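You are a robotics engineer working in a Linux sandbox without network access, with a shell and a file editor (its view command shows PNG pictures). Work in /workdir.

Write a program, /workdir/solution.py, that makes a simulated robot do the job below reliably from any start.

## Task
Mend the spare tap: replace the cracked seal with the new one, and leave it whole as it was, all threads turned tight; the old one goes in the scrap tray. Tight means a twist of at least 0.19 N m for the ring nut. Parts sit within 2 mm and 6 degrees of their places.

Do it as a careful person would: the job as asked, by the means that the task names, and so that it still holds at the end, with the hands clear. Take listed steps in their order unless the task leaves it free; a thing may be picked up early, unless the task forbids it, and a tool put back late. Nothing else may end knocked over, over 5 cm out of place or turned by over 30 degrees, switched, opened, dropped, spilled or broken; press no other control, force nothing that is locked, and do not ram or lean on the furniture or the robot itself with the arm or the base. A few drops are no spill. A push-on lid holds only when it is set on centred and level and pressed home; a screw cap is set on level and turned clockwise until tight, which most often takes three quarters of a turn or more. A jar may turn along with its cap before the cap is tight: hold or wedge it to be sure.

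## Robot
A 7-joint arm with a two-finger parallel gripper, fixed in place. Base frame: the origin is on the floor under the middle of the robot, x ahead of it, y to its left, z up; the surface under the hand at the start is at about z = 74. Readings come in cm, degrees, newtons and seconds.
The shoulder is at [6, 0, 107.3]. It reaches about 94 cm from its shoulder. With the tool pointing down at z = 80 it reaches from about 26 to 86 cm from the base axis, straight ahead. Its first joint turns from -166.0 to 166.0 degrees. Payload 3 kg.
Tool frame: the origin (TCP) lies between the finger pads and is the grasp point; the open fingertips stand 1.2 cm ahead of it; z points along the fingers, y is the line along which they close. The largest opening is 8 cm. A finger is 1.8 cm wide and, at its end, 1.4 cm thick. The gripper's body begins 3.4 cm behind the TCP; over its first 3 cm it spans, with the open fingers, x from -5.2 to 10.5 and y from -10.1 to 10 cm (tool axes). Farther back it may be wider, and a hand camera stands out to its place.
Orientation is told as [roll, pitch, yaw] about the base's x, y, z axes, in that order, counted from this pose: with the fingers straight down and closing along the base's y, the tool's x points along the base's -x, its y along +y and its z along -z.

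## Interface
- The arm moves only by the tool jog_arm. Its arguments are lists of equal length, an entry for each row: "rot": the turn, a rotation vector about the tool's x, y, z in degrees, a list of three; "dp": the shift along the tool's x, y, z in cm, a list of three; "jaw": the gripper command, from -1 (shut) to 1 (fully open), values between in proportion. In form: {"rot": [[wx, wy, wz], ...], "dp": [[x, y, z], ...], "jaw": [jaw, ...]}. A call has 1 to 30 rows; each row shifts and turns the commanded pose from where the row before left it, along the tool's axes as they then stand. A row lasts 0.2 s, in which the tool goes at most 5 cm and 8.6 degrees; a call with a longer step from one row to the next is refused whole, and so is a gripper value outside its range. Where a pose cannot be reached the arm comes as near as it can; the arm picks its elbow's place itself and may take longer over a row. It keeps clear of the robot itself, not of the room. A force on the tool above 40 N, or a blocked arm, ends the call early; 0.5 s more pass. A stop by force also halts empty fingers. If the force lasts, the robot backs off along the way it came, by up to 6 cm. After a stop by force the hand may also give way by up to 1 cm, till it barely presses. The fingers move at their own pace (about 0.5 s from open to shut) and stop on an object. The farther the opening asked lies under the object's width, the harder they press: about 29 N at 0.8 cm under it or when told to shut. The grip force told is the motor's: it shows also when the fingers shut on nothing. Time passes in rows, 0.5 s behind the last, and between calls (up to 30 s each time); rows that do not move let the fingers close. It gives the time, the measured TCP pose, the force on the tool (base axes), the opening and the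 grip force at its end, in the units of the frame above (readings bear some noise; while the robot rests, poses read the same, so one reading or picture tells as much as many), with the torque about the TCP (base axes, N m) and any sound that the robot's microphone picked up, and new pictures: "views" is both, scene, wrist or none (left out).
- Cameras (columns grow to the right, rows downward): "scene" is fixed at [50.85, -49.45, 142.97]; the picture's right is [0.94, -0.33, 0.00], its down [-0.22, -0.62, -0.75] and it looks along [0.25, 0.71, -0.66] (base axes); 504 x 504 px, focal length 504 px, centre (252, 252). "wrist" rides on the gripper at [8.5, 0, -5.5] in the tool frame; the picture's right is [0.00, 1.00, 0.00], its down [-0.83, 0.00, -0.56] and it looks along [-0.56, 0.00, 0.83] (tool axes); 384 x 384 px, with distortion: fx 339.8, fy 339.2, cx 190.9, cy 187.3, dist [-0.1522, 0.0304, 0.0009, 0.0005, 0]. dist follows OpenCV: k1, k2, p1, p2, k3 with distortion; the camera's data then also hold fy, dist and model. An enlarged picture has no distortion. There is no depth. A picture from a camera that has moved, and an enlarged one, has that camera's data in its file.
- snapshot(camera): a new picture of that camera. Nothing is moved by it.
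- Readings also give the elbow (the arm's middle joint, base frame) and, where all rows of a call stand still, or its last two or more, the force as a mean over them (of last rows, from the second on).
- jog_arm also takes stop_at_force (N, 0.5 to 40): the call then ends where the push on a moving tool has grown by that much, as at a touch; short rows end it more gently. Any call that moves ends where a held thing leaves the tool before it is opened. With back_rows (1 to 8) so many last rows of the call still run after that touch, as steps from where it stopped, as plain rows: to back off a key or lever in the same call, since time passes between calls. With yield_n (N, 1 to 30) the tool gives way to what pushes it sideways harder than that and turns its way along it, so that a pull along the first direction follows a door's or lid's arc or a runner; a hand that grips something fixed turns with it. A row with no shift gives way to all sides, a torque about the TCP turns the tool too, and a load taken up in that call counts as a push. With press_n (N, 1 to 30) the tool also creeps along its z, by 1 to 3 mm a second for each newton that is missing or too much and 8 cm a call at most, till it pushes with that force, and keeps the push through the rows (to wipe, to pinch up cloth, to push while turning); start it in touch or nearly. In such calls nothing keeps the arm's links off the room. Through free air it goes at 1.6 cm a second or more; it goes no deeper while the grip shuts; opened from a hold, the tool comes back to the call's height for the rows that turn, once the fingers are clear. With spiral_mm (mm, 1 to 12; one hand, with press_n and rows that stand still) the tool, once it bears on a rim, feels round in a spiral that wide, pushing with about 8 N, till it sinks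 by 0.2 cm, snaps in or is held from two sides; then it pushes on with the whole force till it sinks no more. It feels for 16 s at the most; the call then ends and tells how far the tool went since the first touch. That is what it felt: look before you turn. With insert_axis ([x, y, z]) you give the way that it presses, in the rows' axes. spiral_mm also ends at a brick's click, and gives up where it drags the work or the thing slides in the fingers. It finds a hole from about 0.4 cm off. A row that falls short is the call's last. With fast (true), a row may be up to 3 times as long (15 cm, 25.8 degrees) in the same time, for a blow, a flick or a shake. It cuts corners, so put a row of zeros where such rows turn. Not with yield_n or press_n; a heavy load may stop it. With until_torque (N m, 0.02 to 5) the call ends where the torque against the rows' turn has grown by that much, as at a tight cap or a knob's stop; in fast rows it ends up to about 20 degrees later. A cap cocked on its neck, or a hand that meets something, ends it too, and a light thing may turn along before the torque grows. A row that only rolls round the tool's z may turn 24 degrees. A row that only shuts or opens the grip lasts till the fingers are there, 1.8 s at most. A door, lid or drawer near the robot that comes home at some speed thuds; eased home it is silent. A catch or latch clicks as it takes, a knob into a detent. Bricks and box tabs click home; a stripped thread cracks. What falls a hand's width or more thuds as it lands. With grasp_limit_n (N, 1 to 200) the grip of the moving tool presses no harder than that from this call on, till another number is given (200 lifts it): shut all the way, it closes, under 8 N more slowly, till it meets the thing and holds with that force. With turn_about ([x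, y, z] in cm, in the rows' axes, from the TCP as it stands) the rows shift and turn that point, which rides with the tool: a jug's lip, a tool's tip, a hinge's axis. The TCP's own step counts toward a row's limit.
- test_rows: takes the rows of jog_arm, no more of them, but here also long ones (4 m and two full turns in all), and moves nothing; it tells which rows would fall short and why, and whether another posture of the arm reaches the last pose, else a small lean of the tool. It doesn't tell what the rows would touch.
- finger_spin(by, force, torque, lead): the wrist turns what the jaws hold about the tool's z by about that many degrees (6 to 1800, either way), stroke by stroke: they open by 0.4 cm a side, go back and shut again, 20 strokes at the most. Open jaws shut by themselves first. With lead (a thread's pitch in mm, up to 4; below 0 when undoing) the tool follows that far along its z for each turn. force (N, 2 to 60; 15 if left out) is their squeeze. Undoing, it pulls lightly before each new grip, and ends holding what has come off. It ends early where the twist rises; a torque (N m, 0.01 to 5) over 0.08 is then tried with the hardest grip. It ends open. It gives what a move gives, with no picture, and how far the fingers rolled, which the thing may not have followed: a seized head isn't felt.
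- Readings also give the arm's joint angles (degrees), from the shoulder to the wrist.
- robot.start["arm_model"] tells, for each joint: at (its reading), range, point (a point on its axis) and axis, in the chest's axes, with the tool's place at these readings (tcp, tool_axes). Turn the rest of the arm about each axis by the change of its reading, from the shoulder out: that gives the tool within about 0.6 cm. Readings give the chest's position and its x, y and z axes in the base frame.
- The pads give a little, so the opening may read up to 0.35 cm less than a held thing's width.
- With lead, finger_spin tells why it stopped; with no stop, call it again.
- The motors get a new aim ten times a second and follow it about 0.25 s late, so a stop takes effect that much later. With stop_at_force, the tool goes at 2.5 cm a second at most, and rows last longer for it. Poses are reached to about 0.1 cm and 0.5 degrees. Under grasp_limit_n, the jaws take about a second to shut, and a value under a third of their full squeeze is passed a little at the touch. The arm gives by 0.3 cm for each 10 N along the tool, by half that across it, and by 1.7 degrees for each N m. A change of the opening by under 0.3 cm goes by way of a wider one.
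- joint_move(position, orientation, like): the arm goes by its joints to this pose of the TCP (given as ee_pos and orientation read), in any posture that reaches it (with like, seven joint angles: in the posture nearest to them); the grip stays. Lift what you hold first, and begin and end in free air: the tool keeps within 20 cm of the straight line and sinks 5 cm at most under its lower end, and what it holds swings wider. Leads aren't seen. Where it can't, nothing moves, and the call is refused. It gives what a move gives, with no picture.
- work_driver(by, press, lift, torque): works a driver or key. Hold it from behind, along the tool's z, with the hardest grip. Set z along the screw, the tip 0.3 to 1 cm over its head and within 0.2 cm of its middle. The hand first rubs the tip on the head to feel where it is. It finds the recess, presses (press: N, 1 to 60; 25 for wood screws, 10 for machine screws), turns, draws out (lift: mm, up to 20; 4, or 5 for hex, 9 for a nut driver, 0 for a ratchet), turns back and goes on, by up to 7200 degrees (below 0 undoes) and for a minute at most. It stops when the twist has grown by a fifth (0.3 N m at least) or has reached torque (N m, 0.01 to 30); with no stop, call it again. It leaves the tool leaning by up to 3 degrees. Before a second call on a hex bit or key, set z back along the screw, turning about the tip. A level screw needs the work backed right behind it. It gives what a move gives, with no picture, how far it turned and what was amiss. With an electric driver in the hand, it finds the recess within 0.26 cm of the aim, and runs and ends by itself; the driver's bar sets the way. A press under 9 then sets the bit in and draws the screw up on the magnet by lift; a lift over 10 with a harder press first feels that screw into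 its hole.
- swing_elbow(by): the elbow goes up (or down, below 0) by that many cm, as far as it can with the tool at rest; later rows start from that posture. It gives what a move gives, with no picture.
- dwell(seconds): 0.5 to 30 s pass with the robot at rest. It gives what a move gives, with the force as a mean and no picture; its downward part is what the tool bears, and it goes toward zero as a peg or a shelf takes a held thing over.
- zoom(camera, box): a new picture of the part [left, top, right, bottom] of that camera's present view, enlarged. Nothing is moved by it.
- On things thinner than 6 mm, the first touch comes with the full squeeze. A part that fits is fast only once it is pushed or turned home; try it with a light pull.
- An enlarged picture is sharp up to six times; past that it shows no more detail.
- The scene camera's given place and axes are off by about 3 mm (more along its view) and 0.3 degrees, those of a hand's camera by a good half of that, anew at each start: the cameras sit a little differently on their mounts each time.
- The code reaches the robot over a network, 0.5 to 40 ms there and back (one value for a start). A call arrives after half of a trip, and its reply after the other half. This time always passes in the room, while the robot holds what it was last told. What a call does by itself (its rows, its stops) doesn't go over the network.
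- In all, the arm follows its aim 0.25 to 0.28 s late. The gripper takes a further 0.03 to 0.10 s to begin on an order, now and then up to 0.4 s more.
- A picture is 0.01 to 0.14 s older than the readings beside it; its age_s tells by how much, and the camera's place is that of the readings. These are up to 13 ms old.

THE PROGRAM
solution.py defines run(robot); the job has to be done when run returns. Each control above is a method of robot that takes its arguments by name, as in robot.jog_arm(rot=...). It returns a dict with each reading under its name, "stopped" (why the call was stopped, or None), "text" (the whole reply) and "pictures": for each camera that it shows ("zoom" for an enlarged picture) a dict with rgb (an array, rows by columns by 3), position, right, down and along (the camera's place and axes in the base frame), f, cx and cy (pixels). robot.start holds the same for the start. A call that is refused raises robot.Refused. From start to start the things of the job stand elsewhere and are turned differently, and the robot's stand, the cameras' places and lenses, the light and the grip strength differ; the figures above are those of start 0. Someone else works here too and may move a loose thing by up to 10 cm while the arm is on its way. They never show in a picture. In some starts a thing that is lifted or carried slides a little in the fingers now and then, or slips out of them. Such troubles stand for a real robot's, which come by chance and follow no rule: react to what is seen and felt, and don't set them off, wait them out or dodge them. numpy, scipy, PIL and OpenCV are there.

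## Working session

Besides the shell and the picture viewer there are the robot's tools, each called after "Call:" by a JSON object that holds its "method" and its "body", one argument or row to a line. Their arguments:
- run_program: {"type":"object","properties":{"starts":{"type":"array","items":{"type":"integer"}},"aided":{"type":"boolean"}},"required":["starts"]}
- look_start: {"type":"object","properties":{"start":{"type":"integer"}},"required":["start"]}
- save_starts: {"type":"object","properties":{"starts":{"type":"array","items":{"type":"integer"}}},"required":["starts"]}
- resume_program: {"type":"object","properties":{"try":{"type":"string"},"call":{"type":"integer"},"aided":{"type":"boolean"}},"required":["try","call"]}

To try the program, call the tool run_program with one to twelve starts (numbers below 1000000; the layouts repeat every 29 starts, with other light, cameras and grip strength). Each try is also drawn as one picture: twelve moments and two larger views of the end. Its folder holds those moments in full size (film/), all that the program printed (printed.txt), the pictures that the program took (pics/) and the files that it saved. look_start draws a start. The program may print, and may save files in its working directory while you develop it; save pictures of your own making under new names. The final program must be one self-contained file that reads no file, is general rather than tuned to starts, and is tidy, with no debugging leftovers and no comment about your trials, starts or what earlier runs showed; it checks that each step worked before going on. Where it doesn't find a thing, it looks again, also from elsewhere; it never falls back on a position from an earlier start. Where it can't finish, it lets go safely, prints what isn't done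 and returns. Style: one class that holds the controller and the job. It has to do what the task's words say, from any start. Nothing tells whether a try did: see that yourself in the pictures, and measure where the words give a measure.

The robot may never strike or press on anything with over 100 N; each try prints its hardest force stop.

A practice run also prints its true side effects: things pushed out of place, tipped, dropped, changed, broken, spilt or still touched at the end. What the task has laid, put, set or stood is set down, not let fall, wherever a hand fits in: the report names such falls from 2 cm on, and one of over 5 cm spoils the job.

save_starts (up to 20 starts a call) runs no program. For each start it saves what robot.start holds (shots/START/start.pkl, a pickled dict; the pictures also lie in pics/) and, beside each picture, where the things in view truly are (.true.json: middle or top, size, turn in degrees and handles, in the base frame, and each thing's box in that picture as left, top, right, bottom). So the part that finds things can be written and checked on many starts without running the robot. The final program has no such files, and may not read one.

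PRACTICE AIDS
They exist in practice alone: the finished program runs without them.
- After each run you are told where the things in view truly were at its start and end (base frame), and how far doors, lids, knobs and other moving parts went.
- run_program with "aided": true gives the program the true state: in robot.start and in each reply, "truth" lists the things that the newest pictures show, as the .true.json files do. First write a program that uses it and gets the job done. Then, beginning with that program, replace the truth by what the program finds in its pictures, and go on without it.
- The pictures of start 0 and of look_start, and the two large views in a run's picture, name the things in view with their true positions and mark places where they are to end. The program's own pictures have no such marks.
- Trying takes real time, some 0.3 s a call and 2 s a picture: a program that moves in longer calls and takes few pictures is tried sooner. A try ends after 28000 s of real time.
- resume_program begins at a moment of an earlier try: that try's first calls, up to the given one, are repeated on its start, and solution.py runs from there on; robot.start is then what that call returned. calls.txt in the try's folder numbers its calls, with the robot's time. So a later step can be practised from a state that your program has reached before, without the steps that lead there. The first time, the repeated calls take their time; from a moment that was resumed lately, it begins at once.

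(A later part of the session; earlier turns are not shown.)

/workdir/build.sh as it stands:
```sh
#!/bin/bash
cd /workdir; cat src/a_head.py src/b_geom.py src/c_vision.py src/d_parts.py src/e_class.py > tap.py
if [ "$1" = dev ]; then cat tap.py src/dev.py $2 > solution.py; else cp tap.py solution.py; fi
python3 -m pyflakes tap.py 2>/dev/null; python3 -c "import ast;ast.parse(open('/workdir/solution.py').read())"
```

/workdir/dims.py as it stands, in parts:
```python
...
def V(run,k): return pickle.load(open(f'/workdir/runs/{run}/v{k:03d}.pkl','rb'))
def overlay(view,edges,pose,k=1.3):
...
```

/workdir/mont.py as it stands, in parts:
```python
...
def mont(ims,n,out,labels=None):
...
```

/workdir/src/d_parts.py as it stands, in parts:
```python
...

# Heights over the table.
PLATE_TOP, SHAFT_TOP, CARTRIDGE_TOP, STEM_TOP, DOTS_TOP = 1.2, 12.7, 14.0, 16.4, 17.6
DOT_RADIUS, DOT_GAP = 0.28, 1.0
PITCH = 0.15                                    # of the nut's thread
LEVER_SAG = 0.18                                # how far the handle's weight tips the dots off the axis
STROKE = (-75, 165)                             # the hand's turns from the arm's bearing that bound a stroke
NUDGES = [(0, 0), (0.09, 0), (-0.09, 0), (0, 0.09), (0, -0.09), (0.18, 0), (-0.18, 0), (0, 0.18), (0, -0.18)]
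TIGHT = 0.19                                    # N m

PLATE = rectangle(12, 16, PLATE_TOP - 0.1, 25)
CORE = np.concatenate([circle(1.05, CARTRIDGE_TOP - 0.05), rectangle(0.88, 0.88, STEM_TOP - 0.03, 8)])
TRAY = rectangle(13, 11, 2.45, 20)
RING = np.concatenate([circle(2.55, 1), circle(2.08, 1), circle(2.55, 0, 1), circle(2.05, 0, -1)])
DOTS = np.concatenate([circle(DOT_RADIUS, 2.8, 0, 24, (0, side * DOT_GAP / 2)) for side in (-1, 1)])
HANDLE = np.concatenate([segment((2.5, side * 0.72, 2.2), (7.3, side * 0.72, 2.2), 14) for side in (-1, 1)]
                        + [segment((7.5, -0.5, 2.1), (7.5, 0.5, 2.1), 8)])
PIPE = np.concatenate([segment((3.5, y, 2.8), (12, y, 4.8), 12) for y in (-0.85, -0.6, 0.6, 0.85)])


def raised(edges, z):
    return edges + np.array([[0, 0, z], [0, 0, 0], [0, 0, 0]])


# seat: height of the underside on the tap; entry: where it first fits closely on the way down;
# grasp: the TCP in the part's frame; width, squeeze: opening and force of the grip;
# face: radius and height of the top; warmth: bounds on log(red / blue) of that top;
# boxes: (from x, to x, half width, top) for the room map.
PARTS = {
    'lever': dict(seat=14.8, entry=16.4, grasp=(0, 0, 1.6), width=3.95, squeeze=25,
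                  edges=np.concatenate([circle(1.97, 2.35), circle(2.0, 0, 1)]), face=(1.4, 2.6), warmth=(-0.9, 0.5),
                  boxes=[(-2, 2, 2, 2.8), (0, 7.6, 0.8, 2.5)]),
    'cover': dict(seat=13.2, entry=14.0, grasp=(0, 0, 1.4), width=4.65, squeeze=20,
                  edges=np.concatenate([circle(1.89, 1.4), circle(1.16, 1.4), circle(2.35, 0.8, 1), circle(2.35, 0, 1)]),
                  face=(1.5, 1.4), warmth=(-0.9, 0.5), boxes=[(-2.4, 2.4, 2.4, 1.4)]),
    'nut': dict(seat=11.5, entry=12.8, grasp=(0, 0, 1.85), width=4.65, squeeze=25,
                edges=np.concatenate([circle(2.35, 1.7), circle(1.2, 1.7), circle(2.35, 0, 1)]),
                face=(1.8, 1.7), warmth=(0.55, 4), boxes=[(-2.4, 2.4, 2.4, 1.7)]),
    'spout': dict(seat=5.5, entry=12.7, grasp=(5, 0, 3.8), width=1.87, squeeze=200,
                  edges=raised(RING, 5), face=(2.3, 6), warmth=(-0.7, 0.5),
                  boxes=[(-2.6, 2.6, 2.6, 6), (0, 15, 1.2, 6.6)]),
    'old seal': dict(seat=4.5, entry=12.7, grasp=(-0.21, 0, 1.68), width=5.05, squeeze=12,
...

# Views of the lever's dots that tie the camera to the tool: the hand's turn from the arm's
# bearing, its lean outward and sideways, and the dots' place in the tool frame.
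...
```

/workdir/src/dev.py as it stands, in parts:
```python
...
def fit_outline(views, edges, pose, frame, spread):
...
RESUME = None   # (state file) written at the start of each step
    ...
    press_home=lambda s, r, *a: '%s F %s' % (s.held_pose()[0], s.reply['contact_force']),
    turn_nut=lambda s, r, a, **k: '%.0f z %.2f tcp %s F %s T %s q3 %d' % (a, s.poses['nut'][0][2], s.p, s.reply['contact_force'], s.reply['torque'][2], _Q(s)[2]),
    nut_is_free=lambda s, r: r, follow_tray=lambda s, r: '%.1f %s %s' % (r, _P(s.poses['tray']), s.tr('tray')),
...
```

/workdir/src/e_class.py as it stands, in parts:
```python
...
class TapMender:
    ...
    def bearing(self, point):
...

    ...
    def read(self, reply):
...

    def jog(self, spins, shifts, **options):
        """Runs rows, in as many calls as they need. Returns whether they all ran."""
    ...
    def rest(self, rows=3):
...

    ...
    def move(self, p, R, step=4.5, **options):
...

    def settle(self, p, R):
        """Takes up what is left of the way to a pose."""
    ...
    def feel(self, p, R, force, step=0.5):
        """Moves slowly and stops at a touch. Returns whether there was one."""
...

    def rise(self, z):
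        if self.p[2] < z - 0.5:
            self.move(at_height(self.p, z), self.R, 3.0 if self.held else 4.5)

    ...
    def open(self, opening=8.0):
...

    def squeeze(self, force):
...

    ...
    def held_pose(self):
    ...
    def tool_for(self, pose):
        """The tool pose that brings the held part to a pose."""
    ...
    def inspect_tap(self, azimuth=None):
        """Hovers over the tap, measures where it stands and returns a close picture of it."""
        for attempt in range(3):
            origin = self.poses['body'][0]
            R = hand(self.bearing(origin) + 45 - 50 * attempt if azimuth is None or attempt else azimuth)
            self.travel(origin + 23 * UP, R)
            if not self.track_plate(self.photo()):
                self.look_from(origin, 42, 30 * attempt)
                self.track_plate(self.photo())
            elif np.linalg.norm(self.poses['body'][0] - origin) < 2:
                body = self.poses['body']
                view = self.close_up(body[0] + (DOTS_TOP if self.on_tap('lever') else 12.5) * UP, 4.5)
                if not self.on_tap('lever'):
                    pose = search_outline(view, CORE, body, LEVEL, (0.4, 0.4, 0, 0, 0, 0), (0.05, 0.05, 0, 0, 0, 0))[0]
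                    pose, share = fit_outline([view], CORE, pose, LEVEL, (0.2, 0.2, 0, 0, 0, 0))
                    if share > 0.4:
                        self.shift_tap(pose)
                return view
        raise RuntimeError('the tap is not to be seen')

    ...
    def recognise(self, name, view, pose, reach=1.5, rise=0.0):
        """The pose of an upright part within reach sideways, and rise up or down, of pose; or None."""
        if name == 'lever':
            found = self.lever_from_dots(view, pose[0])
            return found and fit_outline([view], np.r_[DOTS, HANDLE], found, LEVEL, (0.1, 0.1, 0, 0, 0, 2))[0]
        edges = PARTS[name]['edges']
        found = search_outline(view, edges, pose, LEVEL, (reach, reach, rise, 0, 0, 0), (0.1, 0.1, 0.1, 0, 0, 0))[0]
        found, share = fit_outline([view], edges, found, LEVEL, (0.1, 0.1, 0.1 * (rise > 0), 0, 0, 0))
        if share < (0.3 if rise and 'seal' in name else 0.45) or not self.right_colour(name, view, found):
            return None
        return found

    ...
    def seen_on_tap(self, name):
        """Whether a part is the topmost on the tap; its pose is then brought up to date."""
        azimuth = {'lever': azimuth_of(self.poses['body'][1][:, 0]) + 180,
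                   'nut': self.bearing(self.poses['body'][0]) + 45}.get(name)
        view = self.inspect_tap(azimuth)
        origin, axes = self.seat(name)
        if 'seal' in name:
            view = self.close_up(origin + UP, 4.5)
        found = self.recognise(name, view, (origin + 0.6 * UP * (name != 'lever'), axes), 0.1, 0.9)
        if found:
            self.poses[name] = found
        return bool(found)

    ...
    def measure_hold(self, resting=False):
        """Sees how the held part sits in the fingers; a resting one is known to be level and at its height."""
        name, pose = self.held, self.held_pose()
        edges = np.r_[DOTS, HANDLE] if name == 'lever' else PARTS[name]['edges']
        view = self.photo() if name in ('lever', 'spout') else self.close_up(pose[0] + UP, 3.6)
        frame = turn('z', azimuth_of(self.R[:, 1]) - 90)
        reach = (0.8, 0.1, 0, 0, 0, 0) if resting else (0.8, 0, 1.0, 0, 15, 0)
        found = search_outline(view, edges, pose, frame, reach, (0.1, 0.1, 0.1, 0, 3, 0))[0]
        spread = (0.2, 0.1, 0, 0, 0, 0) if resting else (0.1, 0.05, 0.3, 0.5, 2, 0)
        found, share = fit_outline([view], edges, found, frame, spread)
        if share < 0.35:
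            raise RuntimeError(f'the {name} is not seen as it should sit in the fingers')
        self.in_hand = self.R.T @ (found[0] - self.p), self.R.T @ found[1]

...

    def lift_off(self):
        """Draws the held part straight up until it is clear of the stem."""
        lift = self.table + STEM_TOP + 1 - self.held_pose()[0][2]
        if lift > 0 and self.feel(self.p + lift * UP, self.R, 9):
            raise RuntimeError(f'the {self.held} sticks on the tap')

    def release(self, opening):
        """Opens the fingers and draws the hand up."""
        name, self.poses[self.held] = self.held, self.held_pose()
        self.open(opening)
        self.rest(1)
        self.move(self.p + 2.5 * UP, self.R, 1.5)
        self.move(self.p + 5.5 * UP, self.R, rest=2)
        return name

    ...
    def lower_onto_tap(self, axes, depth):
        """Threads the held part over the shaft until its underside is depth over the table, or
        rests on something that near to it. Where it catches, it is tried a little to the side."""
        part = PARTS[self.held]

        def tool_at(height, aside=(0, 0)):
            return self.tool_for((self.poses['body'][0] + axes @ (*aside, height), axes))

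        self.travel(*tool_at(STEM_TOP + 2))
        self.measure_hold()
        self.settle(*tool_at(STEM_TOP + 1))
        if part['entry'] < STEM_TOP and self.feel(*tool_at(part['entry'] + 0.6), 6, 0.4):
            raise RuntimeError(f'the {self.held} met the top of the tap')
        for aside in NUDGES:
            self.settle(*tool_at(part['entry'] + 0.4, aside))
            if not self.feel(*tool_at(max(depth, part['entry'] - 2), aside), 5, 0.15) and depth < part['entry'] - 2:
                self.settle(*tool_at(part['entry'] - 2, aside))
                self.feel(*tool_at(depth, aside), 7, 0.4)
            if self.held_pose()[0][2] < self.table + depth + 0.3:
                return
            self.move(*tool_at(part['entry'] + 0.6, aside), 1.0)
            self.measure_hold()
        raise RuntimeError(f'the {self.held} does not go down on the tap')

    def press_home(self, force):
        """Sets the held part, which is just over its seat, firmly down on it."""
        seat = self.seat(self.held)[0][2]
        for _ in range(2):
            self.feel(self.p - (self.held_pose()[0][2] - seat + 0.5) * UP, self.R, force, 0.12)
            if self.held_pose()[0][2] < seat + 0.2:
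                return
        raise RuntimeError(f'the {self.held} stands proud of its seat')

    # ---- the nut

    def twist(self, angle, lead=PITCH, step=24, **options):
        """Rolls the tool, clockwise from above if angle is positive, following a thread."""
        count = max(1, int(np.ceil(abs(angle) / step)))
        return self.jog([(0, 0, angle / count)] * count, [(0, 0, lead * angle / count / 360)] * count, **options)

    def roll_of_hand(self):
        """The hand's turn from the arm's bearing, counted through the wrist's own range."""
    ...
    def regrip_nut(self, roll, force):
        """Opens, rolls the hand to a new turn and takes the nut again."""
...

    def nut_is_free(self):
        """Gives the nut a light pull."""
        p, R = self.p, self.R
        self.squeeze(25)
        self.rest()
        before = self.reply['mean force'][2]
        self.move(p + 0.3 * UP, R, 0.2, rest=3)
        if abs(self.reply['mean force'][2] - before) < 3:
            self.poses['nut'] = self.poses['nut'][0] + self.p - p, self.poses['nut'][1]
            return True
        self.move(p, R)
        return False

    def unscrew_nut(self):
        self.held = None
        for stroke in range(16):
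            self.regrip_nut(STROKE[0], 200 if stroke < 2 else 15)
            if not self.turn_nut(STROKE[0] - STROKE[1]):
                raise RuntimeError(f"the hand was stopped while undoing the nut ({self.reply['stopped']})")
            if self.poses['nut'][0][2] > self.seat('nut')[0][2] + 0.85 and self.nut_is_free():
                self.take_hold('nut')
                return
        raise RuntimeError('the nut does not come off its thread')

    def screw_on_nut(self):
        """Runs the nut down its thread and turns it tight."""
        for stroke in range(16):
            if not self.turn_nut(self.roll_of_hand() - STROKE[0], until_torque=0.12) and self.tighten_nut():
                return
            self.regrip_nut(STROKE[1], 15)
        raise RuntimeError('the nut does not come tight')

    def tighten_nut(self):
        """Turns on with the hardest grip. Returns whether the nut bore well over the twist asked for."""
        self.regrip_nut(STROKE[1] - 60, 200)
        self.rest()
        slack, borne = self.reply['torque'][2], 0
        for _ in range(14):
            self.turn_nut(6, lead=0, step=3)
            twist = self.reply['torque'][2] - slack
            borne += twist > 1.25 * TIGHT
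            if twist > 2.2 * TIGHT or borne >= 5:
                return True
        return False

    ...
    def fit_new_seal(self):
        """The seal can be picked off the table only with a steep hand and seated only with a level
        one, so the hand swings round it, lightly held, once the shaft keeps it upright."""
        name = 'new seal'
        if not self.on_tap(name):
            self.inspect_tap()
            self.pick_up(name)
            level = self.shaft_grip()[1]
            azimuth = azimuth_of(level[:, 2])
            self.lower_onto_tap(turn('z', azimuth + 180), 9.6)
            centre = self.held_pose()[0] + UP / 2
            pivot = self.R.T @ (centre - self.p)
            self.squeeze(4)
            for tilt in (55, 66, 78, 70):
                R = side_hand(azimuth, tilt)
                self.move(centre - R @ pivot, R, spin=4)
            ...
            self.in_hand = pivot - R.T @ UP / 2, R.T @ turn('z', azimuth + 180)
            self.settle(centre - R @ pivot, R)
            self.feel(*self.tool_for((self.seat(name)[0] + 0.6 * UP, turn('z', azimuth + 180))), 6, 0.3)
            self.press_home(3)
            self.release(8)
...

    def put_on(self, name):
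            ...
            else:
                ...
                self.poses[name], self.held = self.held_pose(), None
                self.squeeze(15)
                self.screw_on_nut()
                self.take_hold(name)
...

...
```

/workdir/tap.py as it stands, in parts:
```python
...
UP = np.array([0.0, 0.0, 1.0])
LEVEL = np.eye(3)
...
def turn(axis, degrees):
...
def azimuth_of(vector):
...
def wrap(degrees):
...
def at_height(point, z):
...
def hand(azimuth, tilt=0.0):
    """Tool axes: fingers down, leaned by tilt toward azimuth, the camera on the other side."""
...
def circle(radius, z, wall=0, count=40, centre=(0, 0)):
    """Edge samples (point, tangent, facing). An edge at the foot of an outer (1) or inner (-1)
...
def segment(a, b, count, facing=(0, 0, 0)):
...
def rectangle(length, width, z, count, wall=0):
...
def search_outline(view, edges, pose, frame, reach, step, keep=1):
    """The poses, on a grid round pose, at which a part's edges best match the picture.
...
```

View /workdir/tmp/a.png

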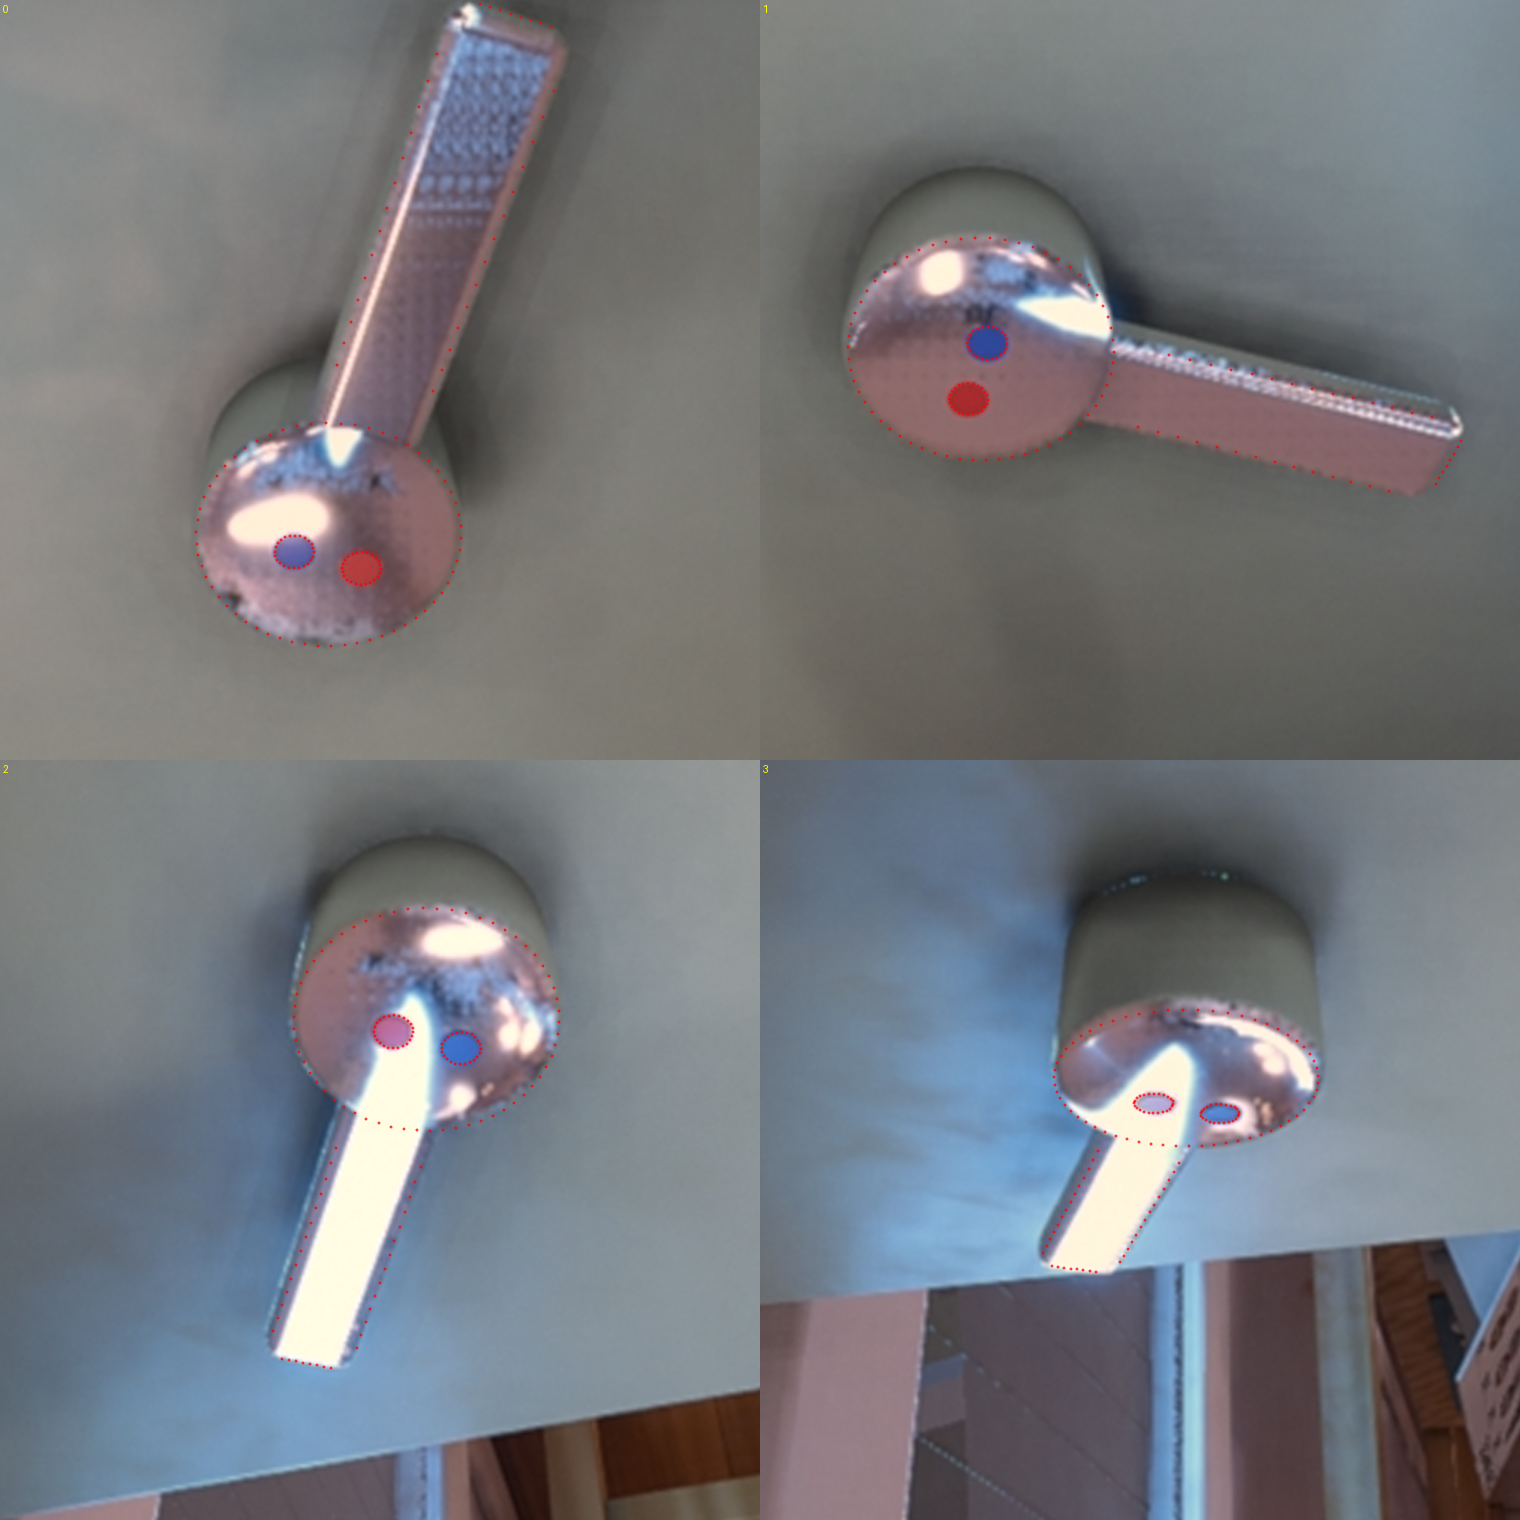

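```bash
cd /workdir && python3 - <<'E'
s=open('src/d_parts.py').read()
old=s[s.index("# Heights over the table."):s.index("# Views of the lever's dots")]
new='''# Heights over the table.
PLATE_TOP, STEM_TOP, DOTS_TOP = 1.2, 16.4, 17.64
DOT_RADIUS, DOT_GAP = 0.28, 1.0
PITCH = 0.15                                    # of the nut's thread
LEVER_SAG = 0.14                                # how far the handle's weight tips the dots off the axis
STROKE = (-75, 165)                             # the hand's turns from the arm's bearing that bound a stroke
NUDGES = [(0, 0), (0.08, 0), (-0.08, 0), (0, 0.08), (0, -0.08), (0.17, 0), (-0.17, 0), (0, 0.17), (0, -0.17)]
TIGHT = 0.19                                    # N m
STIFFNESS = 67                                  # of the arm across the tool, N / cm


def raised(edges, z):
    return edges + np.array([[0, 0, z], [0, 0, 0], [0, 0, 0]])


PLATE = rectangle(12, 16, PLATE_TOP - 0.1, 25)
STEM = rectangle(0.885, 0.885, STEM_TOP - 0.05, 10)
CORE = np.concatenate([STEM, circle(1.085, 13.92), circle(1.655, 12.82)])
TRAY = rectangle(13, 11, 2.45, 20)
RING = np.concatenate([circle(2.55, 0.94), circle(1.99, 0.91), circle(2.55, 0.055, 1), circle(2.0, 0.06, -1)])
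LEVER = np.concatenate([circle(DOT_RADIUS, 2.78, 0, 24, (0, side * DOT_GAP / 2)) for side in (-1, 1)]
                       + [segment((4, side * 0.78, 2.1), (7, side * 0.78, 2.1), 5) for side in (-1, 1)]
                       + [segment((7.47, -0.5, 2.2), (7.47, 0.5, 2.2), 12), circle(1.93, 2.34, 0, 24)])
PIPE = np.concatenate([segment((3.5, y, 2.8), (12, y, 4.8), 12) for y in (-0.85, -0.6, 0.6, 0.85)])

# seat: height of the underside on the tap; entry: where it first fits closely on the way down;
# grasp: the TCP in the part's frame; width, squeeze: opening and force of the grip;
# edges: its outline on the table or tap, and held: as the hand camera sees it in the fingers;
# face: radius and height of the top; warmth: bounds on log(red / blue) of that top;
# boxes: (from x, to x, half width, top) for the room map.
PARTS = {
    'lever': dict(seat=14.8, entry=16.1, grasp=(0, 0, 1.6), width=3.95, squeeze=25, held=LEVER,
                  edges=np.concatenate([circle(1.93, 2.34), circle(1.97, 0, 1)]), face=(1.4, 2.6), warmth=(-0.9, 0.5),
                  boxes=[(-2, 2, 2, 2.8), (0, 7.6, 0.8, 2.5)]),
    'cover': dict(seat=13.2, entry=14.0, grasp=(0, 0, 1.4), width=4.65, squeeze=20,
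                  edges=np.concatenate([circle(1.895, 1.4), circle(1.15, 1.4), circle(2.35, 0.885, 1), circle(2.35, 0, 1)]),
                  face=(1.5, 1.4), warmth=(-0.9, 0.5), boxes=[(-2.4, 2.4, 2.4, 1.4)]),
    'nut': dict(seat=11.5, entry=12.8, grasp=(0, 0, 1.85), width=4.65, squeeze=25,
                edges=np.concatenate([circle(2.305, 1.68), circle(1.225, 1.69), circle(2.32, 0.01, 1)]),
                face=(1.8, 1.7), warmth=(0.55, 4), boxes=[(-2.4, 2.4, 2.4, 1.7)]),
    'spout': dict(seat=5.5, entry=12.8, grasp=(5, 0, 3.8), width=1.87, squeeze=200,
                  edges=raised(RING, 5), held=np.concatenate([raised(RING, 5), circle(2.02, 0.05, 0, 60)]),
                  face=(2.3, 6), warmth=(-0.7, 0.5), boxes=[(-2.6, 2.6, 2.6, 6), (0, 15, 1.2, 6.6)]),
    'old seal': dict(seat=4.5, entry=12.8, grasp=(-0.21, 0, 1.68), width=5.05, squeeze=12,
                     edges=RING, face=(2.3, 1), warmth=(0.1, 1.6), boxes=[(-2.6, 2.6, 2.6, 1)]),
    'new seal': dict(seat=4.5, entry=12.8, grasp=(-0.21, 0, 1.68), width=5.05, squeeze=10,
                     edges=RING, face=(2.3, 1), warmth=(-4, -0.45), boxes=[(-2.6, 2.6, 2.6, 1)]),
}
BOXES = dict({name: part['boxes'] for name, part in PARTS.items()},
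             body=[(-6, 6, 8, PLATE_TOP), (-2.6, 2.6, 2.6, STEM_TOP)], tray=[(-6.6, 6.6, 5.6, 2.5)])

'''
s=s.replace(old,new)
open('src/d_parts.py','w').write(s)
s=open('src/e_class.py').read()
s=s.replace("np.r_[DOTS, HANDLE], found, LEVEL","LEVER, found, LEVEL").replace("np.r_[DOTS, HANDLE] if name == 'lever' else PARTS[name]['edges']","PARTS[name].get('held', PARTS[name]['edges'])")
open('src/e_class.py','w').write(s)
E
./build.sh dev; cat > t19.py <<'E'
from dims import *
R='018_start1';ims=[];A=np.array([65.971,26.821,74.]);B=turn('z',149.2)
for k in (21,25,29,35,41):
    v=V(R,k)
    for E in (STEM,CORE):
        p=search_outline(v,E,(A+[.1,-.1,0],B),LEVEL,(.4,.4,0,0,0,0),(.05,.05,0,0,0,0))[0];p,sh=fit_outline([v],E,p,LEVEL,(.2,.2,0,0,0,0));print(k,p[0]-A,'%.2f'%sh,end=' | ')
    print()
for n,k in (('cover',21),('nut',25),('spout',29),('old seal',36),('new seal',47)):
    v=V(R,k);E=PARTS[n]['edges'];s=A+PARTS[n]['seat']*UP
    p=search_outline(v,E,(s+.6*UP,B),LEVEL,(.1,.1,.9,0,0,0),(.1,.1,.1,0,0,0))[0];p,sh=fit_outline([v],E,p,LEVEL,(.1,.1,.1,0,0,0));print(n,p[0]-s,'%.2f'%sh,end=' | ')
    p=search_outline(v,E,(s+.6*UP,B),LEVEL,(0,0,.9,0,0,0),(.1,.1,.1,0,0,0))[0];p,sh=fit_outline([v],E,p,LEVEL,(.02,.02,.1,0,0,0));print(n,p[0]-s,'%.2f'%sh)
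for k in (18,22,26,30,38,44):
    v=V(R,k);n=v['held'];E=PARTS[n].get('held',PARTS[n]['edges']);Rt=v['R'];pose=(v['tcp']+Rt@v['in_hand'][0],Rt@v['in_hand'][1]);fr=turn('z',azimuth_of(Rt[:,1])-90)
    p=search_outline(v,E,pose,fr,(.8,0,1,0,15,0),(.1,.1,.1,0,3,0))[0];p,sh=fit_outline([v],E,p,fr,(.1,.05,.3,.5,2,0));h=Rt.T@p[1]
    print(n,v['in_hand'][0],Rt.T@(p[0]-v['tcp']),'pitch %.1f roll %.1f share %.2f'%(np.degrees(np.arctan2(h[0,2],-h[2,2])),np.degrees(h[1,2]),sh),p[0],v['truth'][{'lever':'tap lever','cover':'cover ring','nut':'ring nut','spout':'tap spout','old seal':'cracked seal'}.get(n,n)].get('tilt'))
    if n in('lever','spout'): ims.append(overlay(v,E,p,2))
mont(ims,2,'tmp/a.png')
E
python3 t19.py
```

```text
21 [0.003 0.011 0.   ] 0.82 | 21 [0.004 0.018 0.   ] 0.47 | 
25 [0.005 0.017 0.   ] 0.82 | 25 [0.004 0.015 0.   ] 0.43 | 
29 [-0.013 -0.002  0.   ] 0.85 | 29 [0.013 0.037 0.   ] 0.52 | 
35 [-0.008  0.006  0.   ] 0.90 | 35 [0.015 0.032 0.   ] 0.57 | 
41 [-0.016 -0.001  0.   ] 0.88 | 41 [-0.     0.022  0.   ] 0.54 | 
cover [0.016 0.012 0.043] 0.91 | cover [0.011 0.003 0.06 ] 0.91
nut [0.006 0.018 0.076] 0.79 | nut [0.002 0.005 0.104] 0.78
spout [-0.076  0.001  0.18 ] 0.57 | spout [-0.053  0.011  0.149] 0.57
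old seal [ 0.011 -0.    -0.07 ] 0.55 | old seal [ 0.008 -0.001 -0.066] 0.55
new seal [ 0.01  -0.004  0.014] 0.51 | new seal [ 0.005 -0.001  0.006] 0.55
lever [0.124 0.    1.668] [-0.131  0.01   1.665] pitch 4.5 roll -0.3 share 0.81 [50.279 44.607 79.921] 3
cover [-0.034 -0.     1.453] [-0.004 -0.015  1.451] pitch -0.2 roll -0.1 share 0.94 [72.121 -7.239 80.024] 0
nut [ 0.046 -0.     1.841] [ 0.022 -0.016  1.754] pitch -0.0 roll -0.1 share 0.97 [51.761 -1.215 80.001] 1
spout [ 3.778 -0.     5.053] [ 3.949 -0.028  5.125] pitch 14.4 roll 0.1 share 0.81 [ 60.144 -11.179  80.059] 2
old seal [-0.625 -0.     0.773] [-0.709 -0.04   0.83 ] pitch 68.3 roll -0.1 share 0.99 [47.648 15.286 92.873] 35
new seal [-1.03  -0.017  1.204] [-1.086 -0.022  1.229] pitch 45.7 roll 0.1 share 0.92 [65.954 26.68  92.45 ] 0
```

View /workdir/tmp/a.png

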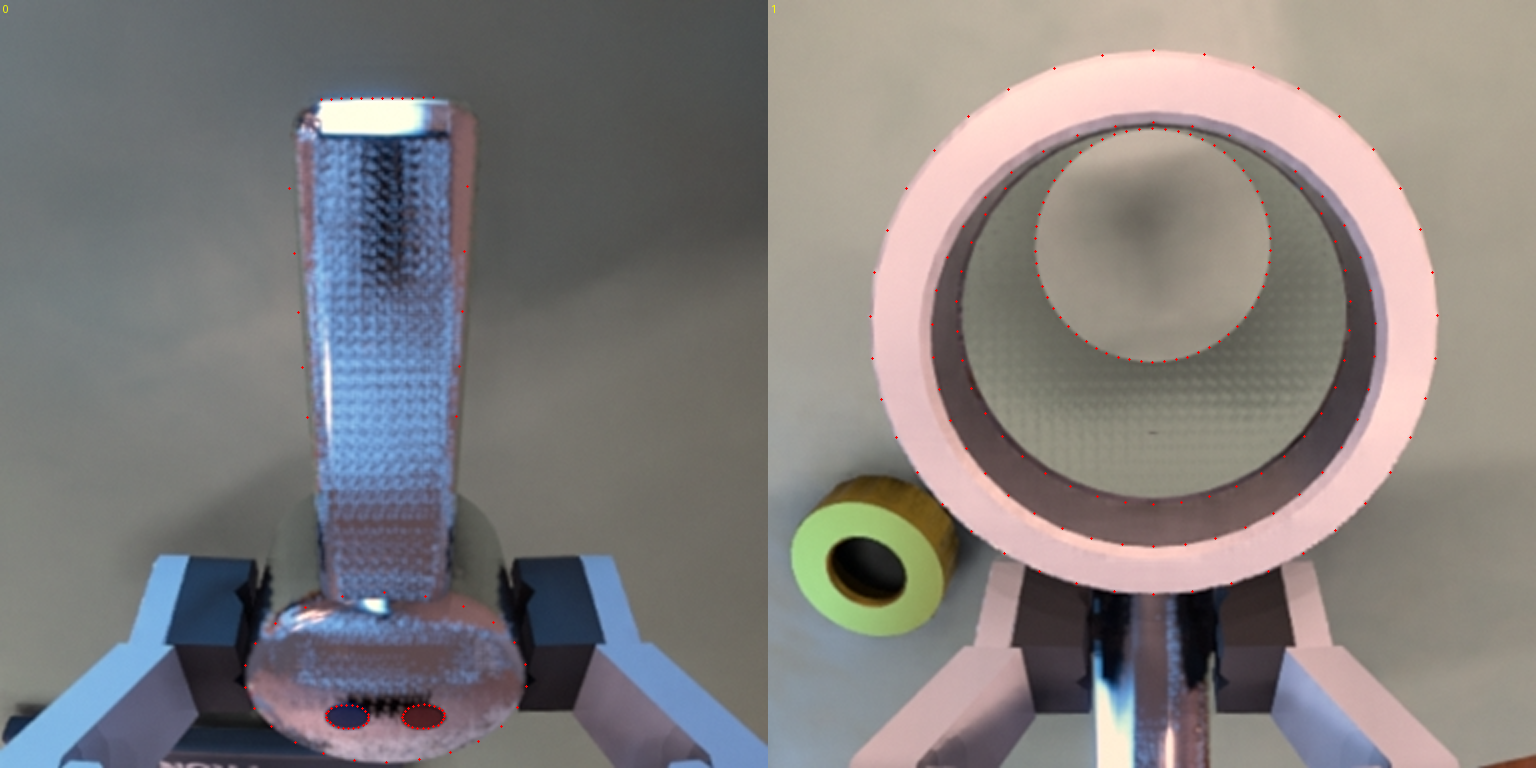

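```bash
cd /workdir && python3 - <<'E'
s=open('src/e_class.py').read()
def rep(a,b,new):
    global s
    i=s.index(a);j=s.index(b,i);s=s[:i]+new+s[j:]
def sub(a,b):
    global s
    assert s.count(a)==1,(a,s.count(a));s=s.replace(a,b)
sub('''                    pose, share = fit_outline([view], CORE, pose, LEVEL, (0.2, 0.2, 0, 0, 0, 0))
                    if share > 0.4:''','''                    pose, share = fit_outline([view], STEM, pose, LEVEL, (0.2, 0.2, 0, 0, 0, 0))
                    if share > 0.5:''')
sub('''    def rise(self, z):''','''    def give_way(self):
        """Shifts the tool away from whatever pushes it sideways. Returns whether something did."""
        self.rest()
        for count in range(4):
            push = at_height(self.reply['mean force'], 0)
            size = np.linalg.norm(push)
            if size < 1.5:
                return count > 0
            self.move(self.p + push * (1 / STIFFNESS + 0.015 / size), self.R, rest=3)
        return True

    def rise(self, z):''')
rep("    def lift_off(self):","    def release(",'''    def held_height(self):
        return self.held_pose()[0][2] - self.table

    def slide_to(self, height, force, step):
        """Moves the held part up or down the tap, giving way sideways. Returns whether nothing stopped it."""
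        for _ in range(5):
            if not self.feel(self.p + (height - self.held_height()) * UP, self.R, force, step):
                return True
            if not self.give_way():
                break
        return False

    def lift_off(self):
        """Draws the held part straight up until it is clear of the stem."""
        if self.held_height() < STEM_TOP + 0.5 and not self.slide_to(STEM_TOP + 1, 9, 0.5):
            raise RuntimeError(f'the {self.held} sticks on the tap')

''')
rep("        for aside in NUDGES:","    # ---- the nut",'''        for aside in NUDGES:
            self.settle(*tool_at(part['entry'] + 0.4, aside))
            if self.slide_to(max(depth, part['entry'] - 2), 6, 0.2) and depth < part['entry'] - 2:
                self.give_way()
                self.slide_to(depth, 7, 0.4)
            if self.held_height() < depth + 0.3:
                return
            self.slide_to(part['entry'] + 0.6, 9, 0.5)
            self.measure_hold()
        raise RuntimeError(f'the {self.held} does not go down on the tap')

    def press_home(self, force):
        """Sets the held part, which is just over its seat, firmly down on it."""
        seat = PARTS[self.held]['seat']
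        for _ in range(3):
            if self.slide_to(seat - 0.8, force, 0.12):
                raise RuntimeError(f'no seat is felt under the {self.held}')
            if self.held_height() < seat + 0.2:
                return
        raise RuntimeError(f'the {self.held} stands proud of its seat')

''')
rep("    def twist(","    def nut_is_free(",'''    def twist(self, angle, lead, step=24, **options):
        """Lets the fingers move, then rolls the tool, clockwise from above if angle is positive."""
        count = max(1, int(np.ceil(abs(angle) / step)))
        parts = np.r_[0, np.full(count, angle / count)]
        return self.jog(np.outer(parts, UP), np.outer(parts * lead / 360, UP), **options)

    def roll_of_hand(self):
        """The hand's turn from the arm's bearing, counted through the wrist's own range."""
        return wrap(azimuth_of(self.R[:, 1]) - 90 - self.bearing(self.p) - sum(STROKE) / 2) + sum(STROKE) / 2

    def reach_back(self, roll):
        """Opens the fingers and rolls them round the nut to a new turn."""
        self.jaw = 0.5
        self.twist(self.roll_of_hand() - roll, 0)
        nut = self.poses['nut'][0]
        self.move(at_height(nut, max(nut[2], self.seat('nut')[0][2]) + PARTS['nut']['grasp'][2]), hand(self.bearing(nut) + roll))

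    def turn_nut(self, angle, force, lead=PITCH, **options):
        """Grips and turns the nut and keeps count of its height. Returns whether it went all the way."""
        before, self.jaw = self.roll_of_hand(), -1.0
        done = self.twist(angle, lead, grasp_limit_n=force, **options)
        if abs(self.width - PARTS['nut']['width']) > 0.35:
            raise RuntimeError(f'the fingers shut to {self.width:.1f} cm instead of on the nut')
        origin, axes = self.poses['nut']
        self.poses['nut'] = origin + (self.roll_of_hand() - before) / 360 * PITCH * UP, axes
        return done

''')
sub('''            self.regrip_nut(STROKE[0], 200 if stroke < 2 else 15)
            if not self.turn_nut(STROKE[0] - STROKE[1]):''','''            self.reach_back(STROKE[0])
            if not self.turn_nut(STROKE[0] - STROKE[1], 200 if stroke < 2 else 15):''')
sub('''STROKE[0], until_torque=0.12) and self.tighten_nut():
                return
            self.regrip_nut(STROKE[1], 15)''','''STROKE[0], 15, until_torque=0.12) and self.tighten_nut():
                return
            self.reach_back(STROKE[1])''')
sub('''        self.regrip_nut(STROKE[1] - 60, 200)
        self.rest()''','''        self.reach_back(STROKE[1] - 60)
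        self.squeeze(200)''')
sub("self.turn_nut(6, lead=0, step=3)","self.turn_nut(6, 200, lead=0, step=3)")
sub('''                self.squeeze(15)
                self.screw_on_nut()''','''                self.screw_on_nut()''')
sub('''            self.settle(centre - R @ pivot, R)
            self.feel(*self.tool_for((self.seat(name)[0] + 0.6 * UP, turn('z', azimuth + 180))), 6, 0.3)
            self.press_home(3)''','''            self.give_way()
            self.slide_to(PARTS[name]['seat'] + 0.6, 6, 0.3)
            self.press_home(3)''')
sub("found = self.recognise(name, view, (origin + 0.6 * UP * (name != 'lever'), axes), 0.1, 0.9)","found = self.recognise(name, view, (origin + 0.6 * UP * (name != 'lever'), axes), 0, 0.9)")
sub("(0.1, 0.1, 0.1 * (rise > 0), 0, 0, 0))","(0.02, 0.02, 0.1, 0, 0, 0) if rise else (0.1, 0.1, 0, 0, 0, 0))")
open('src/e_class.py','w').write(s)
s=open('src/dev.py').read()
s=s.replace("turn_nut=lambda s, r, a, **k:","give_way=lambda s, r: '%s %s F %s' % (r, s.p, s.reply.get('mean force')),\n    turn_nut=lambda s, r, a, f, **k:")
open('src/dev.py','w').write(s)
E
./build.sh dev
```

```text
(no output)
```

Call:
{"method": "run_program", "body": {
  "starts": [1,2],
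  "aided": true
}}

```text
start 1: the program ran to its end; ended at 711 s after 499 calls; force stops 0; side effects: none; picture: runs/020_start1/film.png
truly, at the start (base frame, cm): tap body middle [66.1, 26.8, 82.2], turned -121.0 degrees; new seal middle [68.5, 3.3, 74.5], turned 135.0 degrees; tap spout middle [60.8, 30.0, 82.7], turned -121.0 degrees; glide ring middle [66.0, 26.8, 85.0], turned -121.0 degrees; cover ring middle [66.1, 26.8, 87.9], turned -121.0 degrees; tap lever middle [63.7, 28.2, 90.0], turned -121.0 degrees; ring nut middle [66.1, 26.8, 86.4], turned -121.0 degrees; cracked seal middle [66.1, 26.8, 79.0], turned -121.0 degrees; scrap top [48.4, 15.0, 74.4], turned 179.0 degrees; soap bottle middle [55.0, -29.0, 79.4], turned -90.0 degrees
truly, at the end (base frame, cm): tap body middle [66.1, 26.8, 82.2], turned -121.0 degrees; new seal middle [66.1, 26.8, 79.0], turned 136.0 degrees; tap spout middle [60.8, 29.9, 82.7], turned -121.0 degrees; glide ring middle [66.1, 26.7, 85.0], turned -121.0 degrees; cover ring middle [66.2, 26.7, 87.9], turned -122.0 degrees; tap lever middle [63.8, 28.3, 90.1], turned -122.0 degrees; ring nut middle [66.1, 26.8, 86.4], turned -125.0 degrees; cracked seal middle [47.9, 15.6, 74.9], turned -123.0 degrees; scrap top [48.4, 15.0, 74.4], turned 179.0 degrees; leaflet middle [91.4, 23.5, 87.3], turned -91.0 degrees; scrap tray middle [48.4, 15.0, 75.2], turned 179.0 degrees
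The tap is whole again with its new seal, and the old seal lies in the tray.

start 2: the program ran to its end; ended at 152 s after 158 calls; force stops 0; side effects: none; picture: runs/020_start2/film.png
truly, at the start (base frame, cm): tap body middle [74.7, 8.5, 82.2], turned -93.0 degrees; new seal middle [61.6, -10.3, 74.5], turned 31.0 degrees; tap spout middle [68.5, 8.8, 82.7], turned -93.0 degrees; glide ring middle [74.7, 8.5, 85.0], turned -93.0 degrees; cover ring middle [74.7, 8.5, 87.9], turned -93.0 degrees; tap lever middle [72.0, 8.6, 90.0], turned -93.0 degrees; ring nut middle [74.7, 8.5, 86.4], turned -93.0 degrees; cracked seal middle [74.7, 8.5, 79.0], turned -93.0 degrees; scrap top [74.4, -12.0, 74.4], turned 107.0 degrees; pump collar middle [56.0, -47.0, 75.4], turned -90.0 degrees; soap bottle middle [65.0, -44.0, 79.4], turned -90.0 degrees; pump head middle [56.1, -56.5, 75.1], turned -90.0 degrees
truly, at the end (base frame, cm): tap body middle [74.7, 8.5, 82.2], turned -93.0 degrees; new seal middle [61.6, -10.3, 74.5], turned 31.0 degrees; tap spout middle [68.5, 8.8, 82.7], turned -93.0 degrees; glide ring middle [74.7, 8.5, 85.0], turned -93.0 degrees; cover ring middle [74.7, 8.5, 87.9], turned -93.0 degrees; tap lever middle [75.5, 43.6, 75.4], turned 20.0 degrees; ring nut middle [74.7, 8.5, 86.4], turned -93.0 degrees; cracked seal middle [74.7, 8.5, 79.0], turned -93.0 degrees; scrap top [74.4, -12.0, 74.4], turned 107.0 degrees; scrap tray middle [74.4, -12.0, 75.2], turned 107.0 degrees; leaflet middle [97.0, -1.1, 87.3], turned -95.0 degrees
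Trying to take off the lever: the lever left the fingers
Trying to take off the lever: the lever is not to be seen
Trying to take off the lever: the lever is not to be seen
Trying to take off the lever: the lever is not to be seen
Not done: take off the lever; take off the cover; take off the nut; take off the spout; put the old seal in the tray; fit the new seal; put back the spout; put back the nut; put back the cover; put back the lever
```

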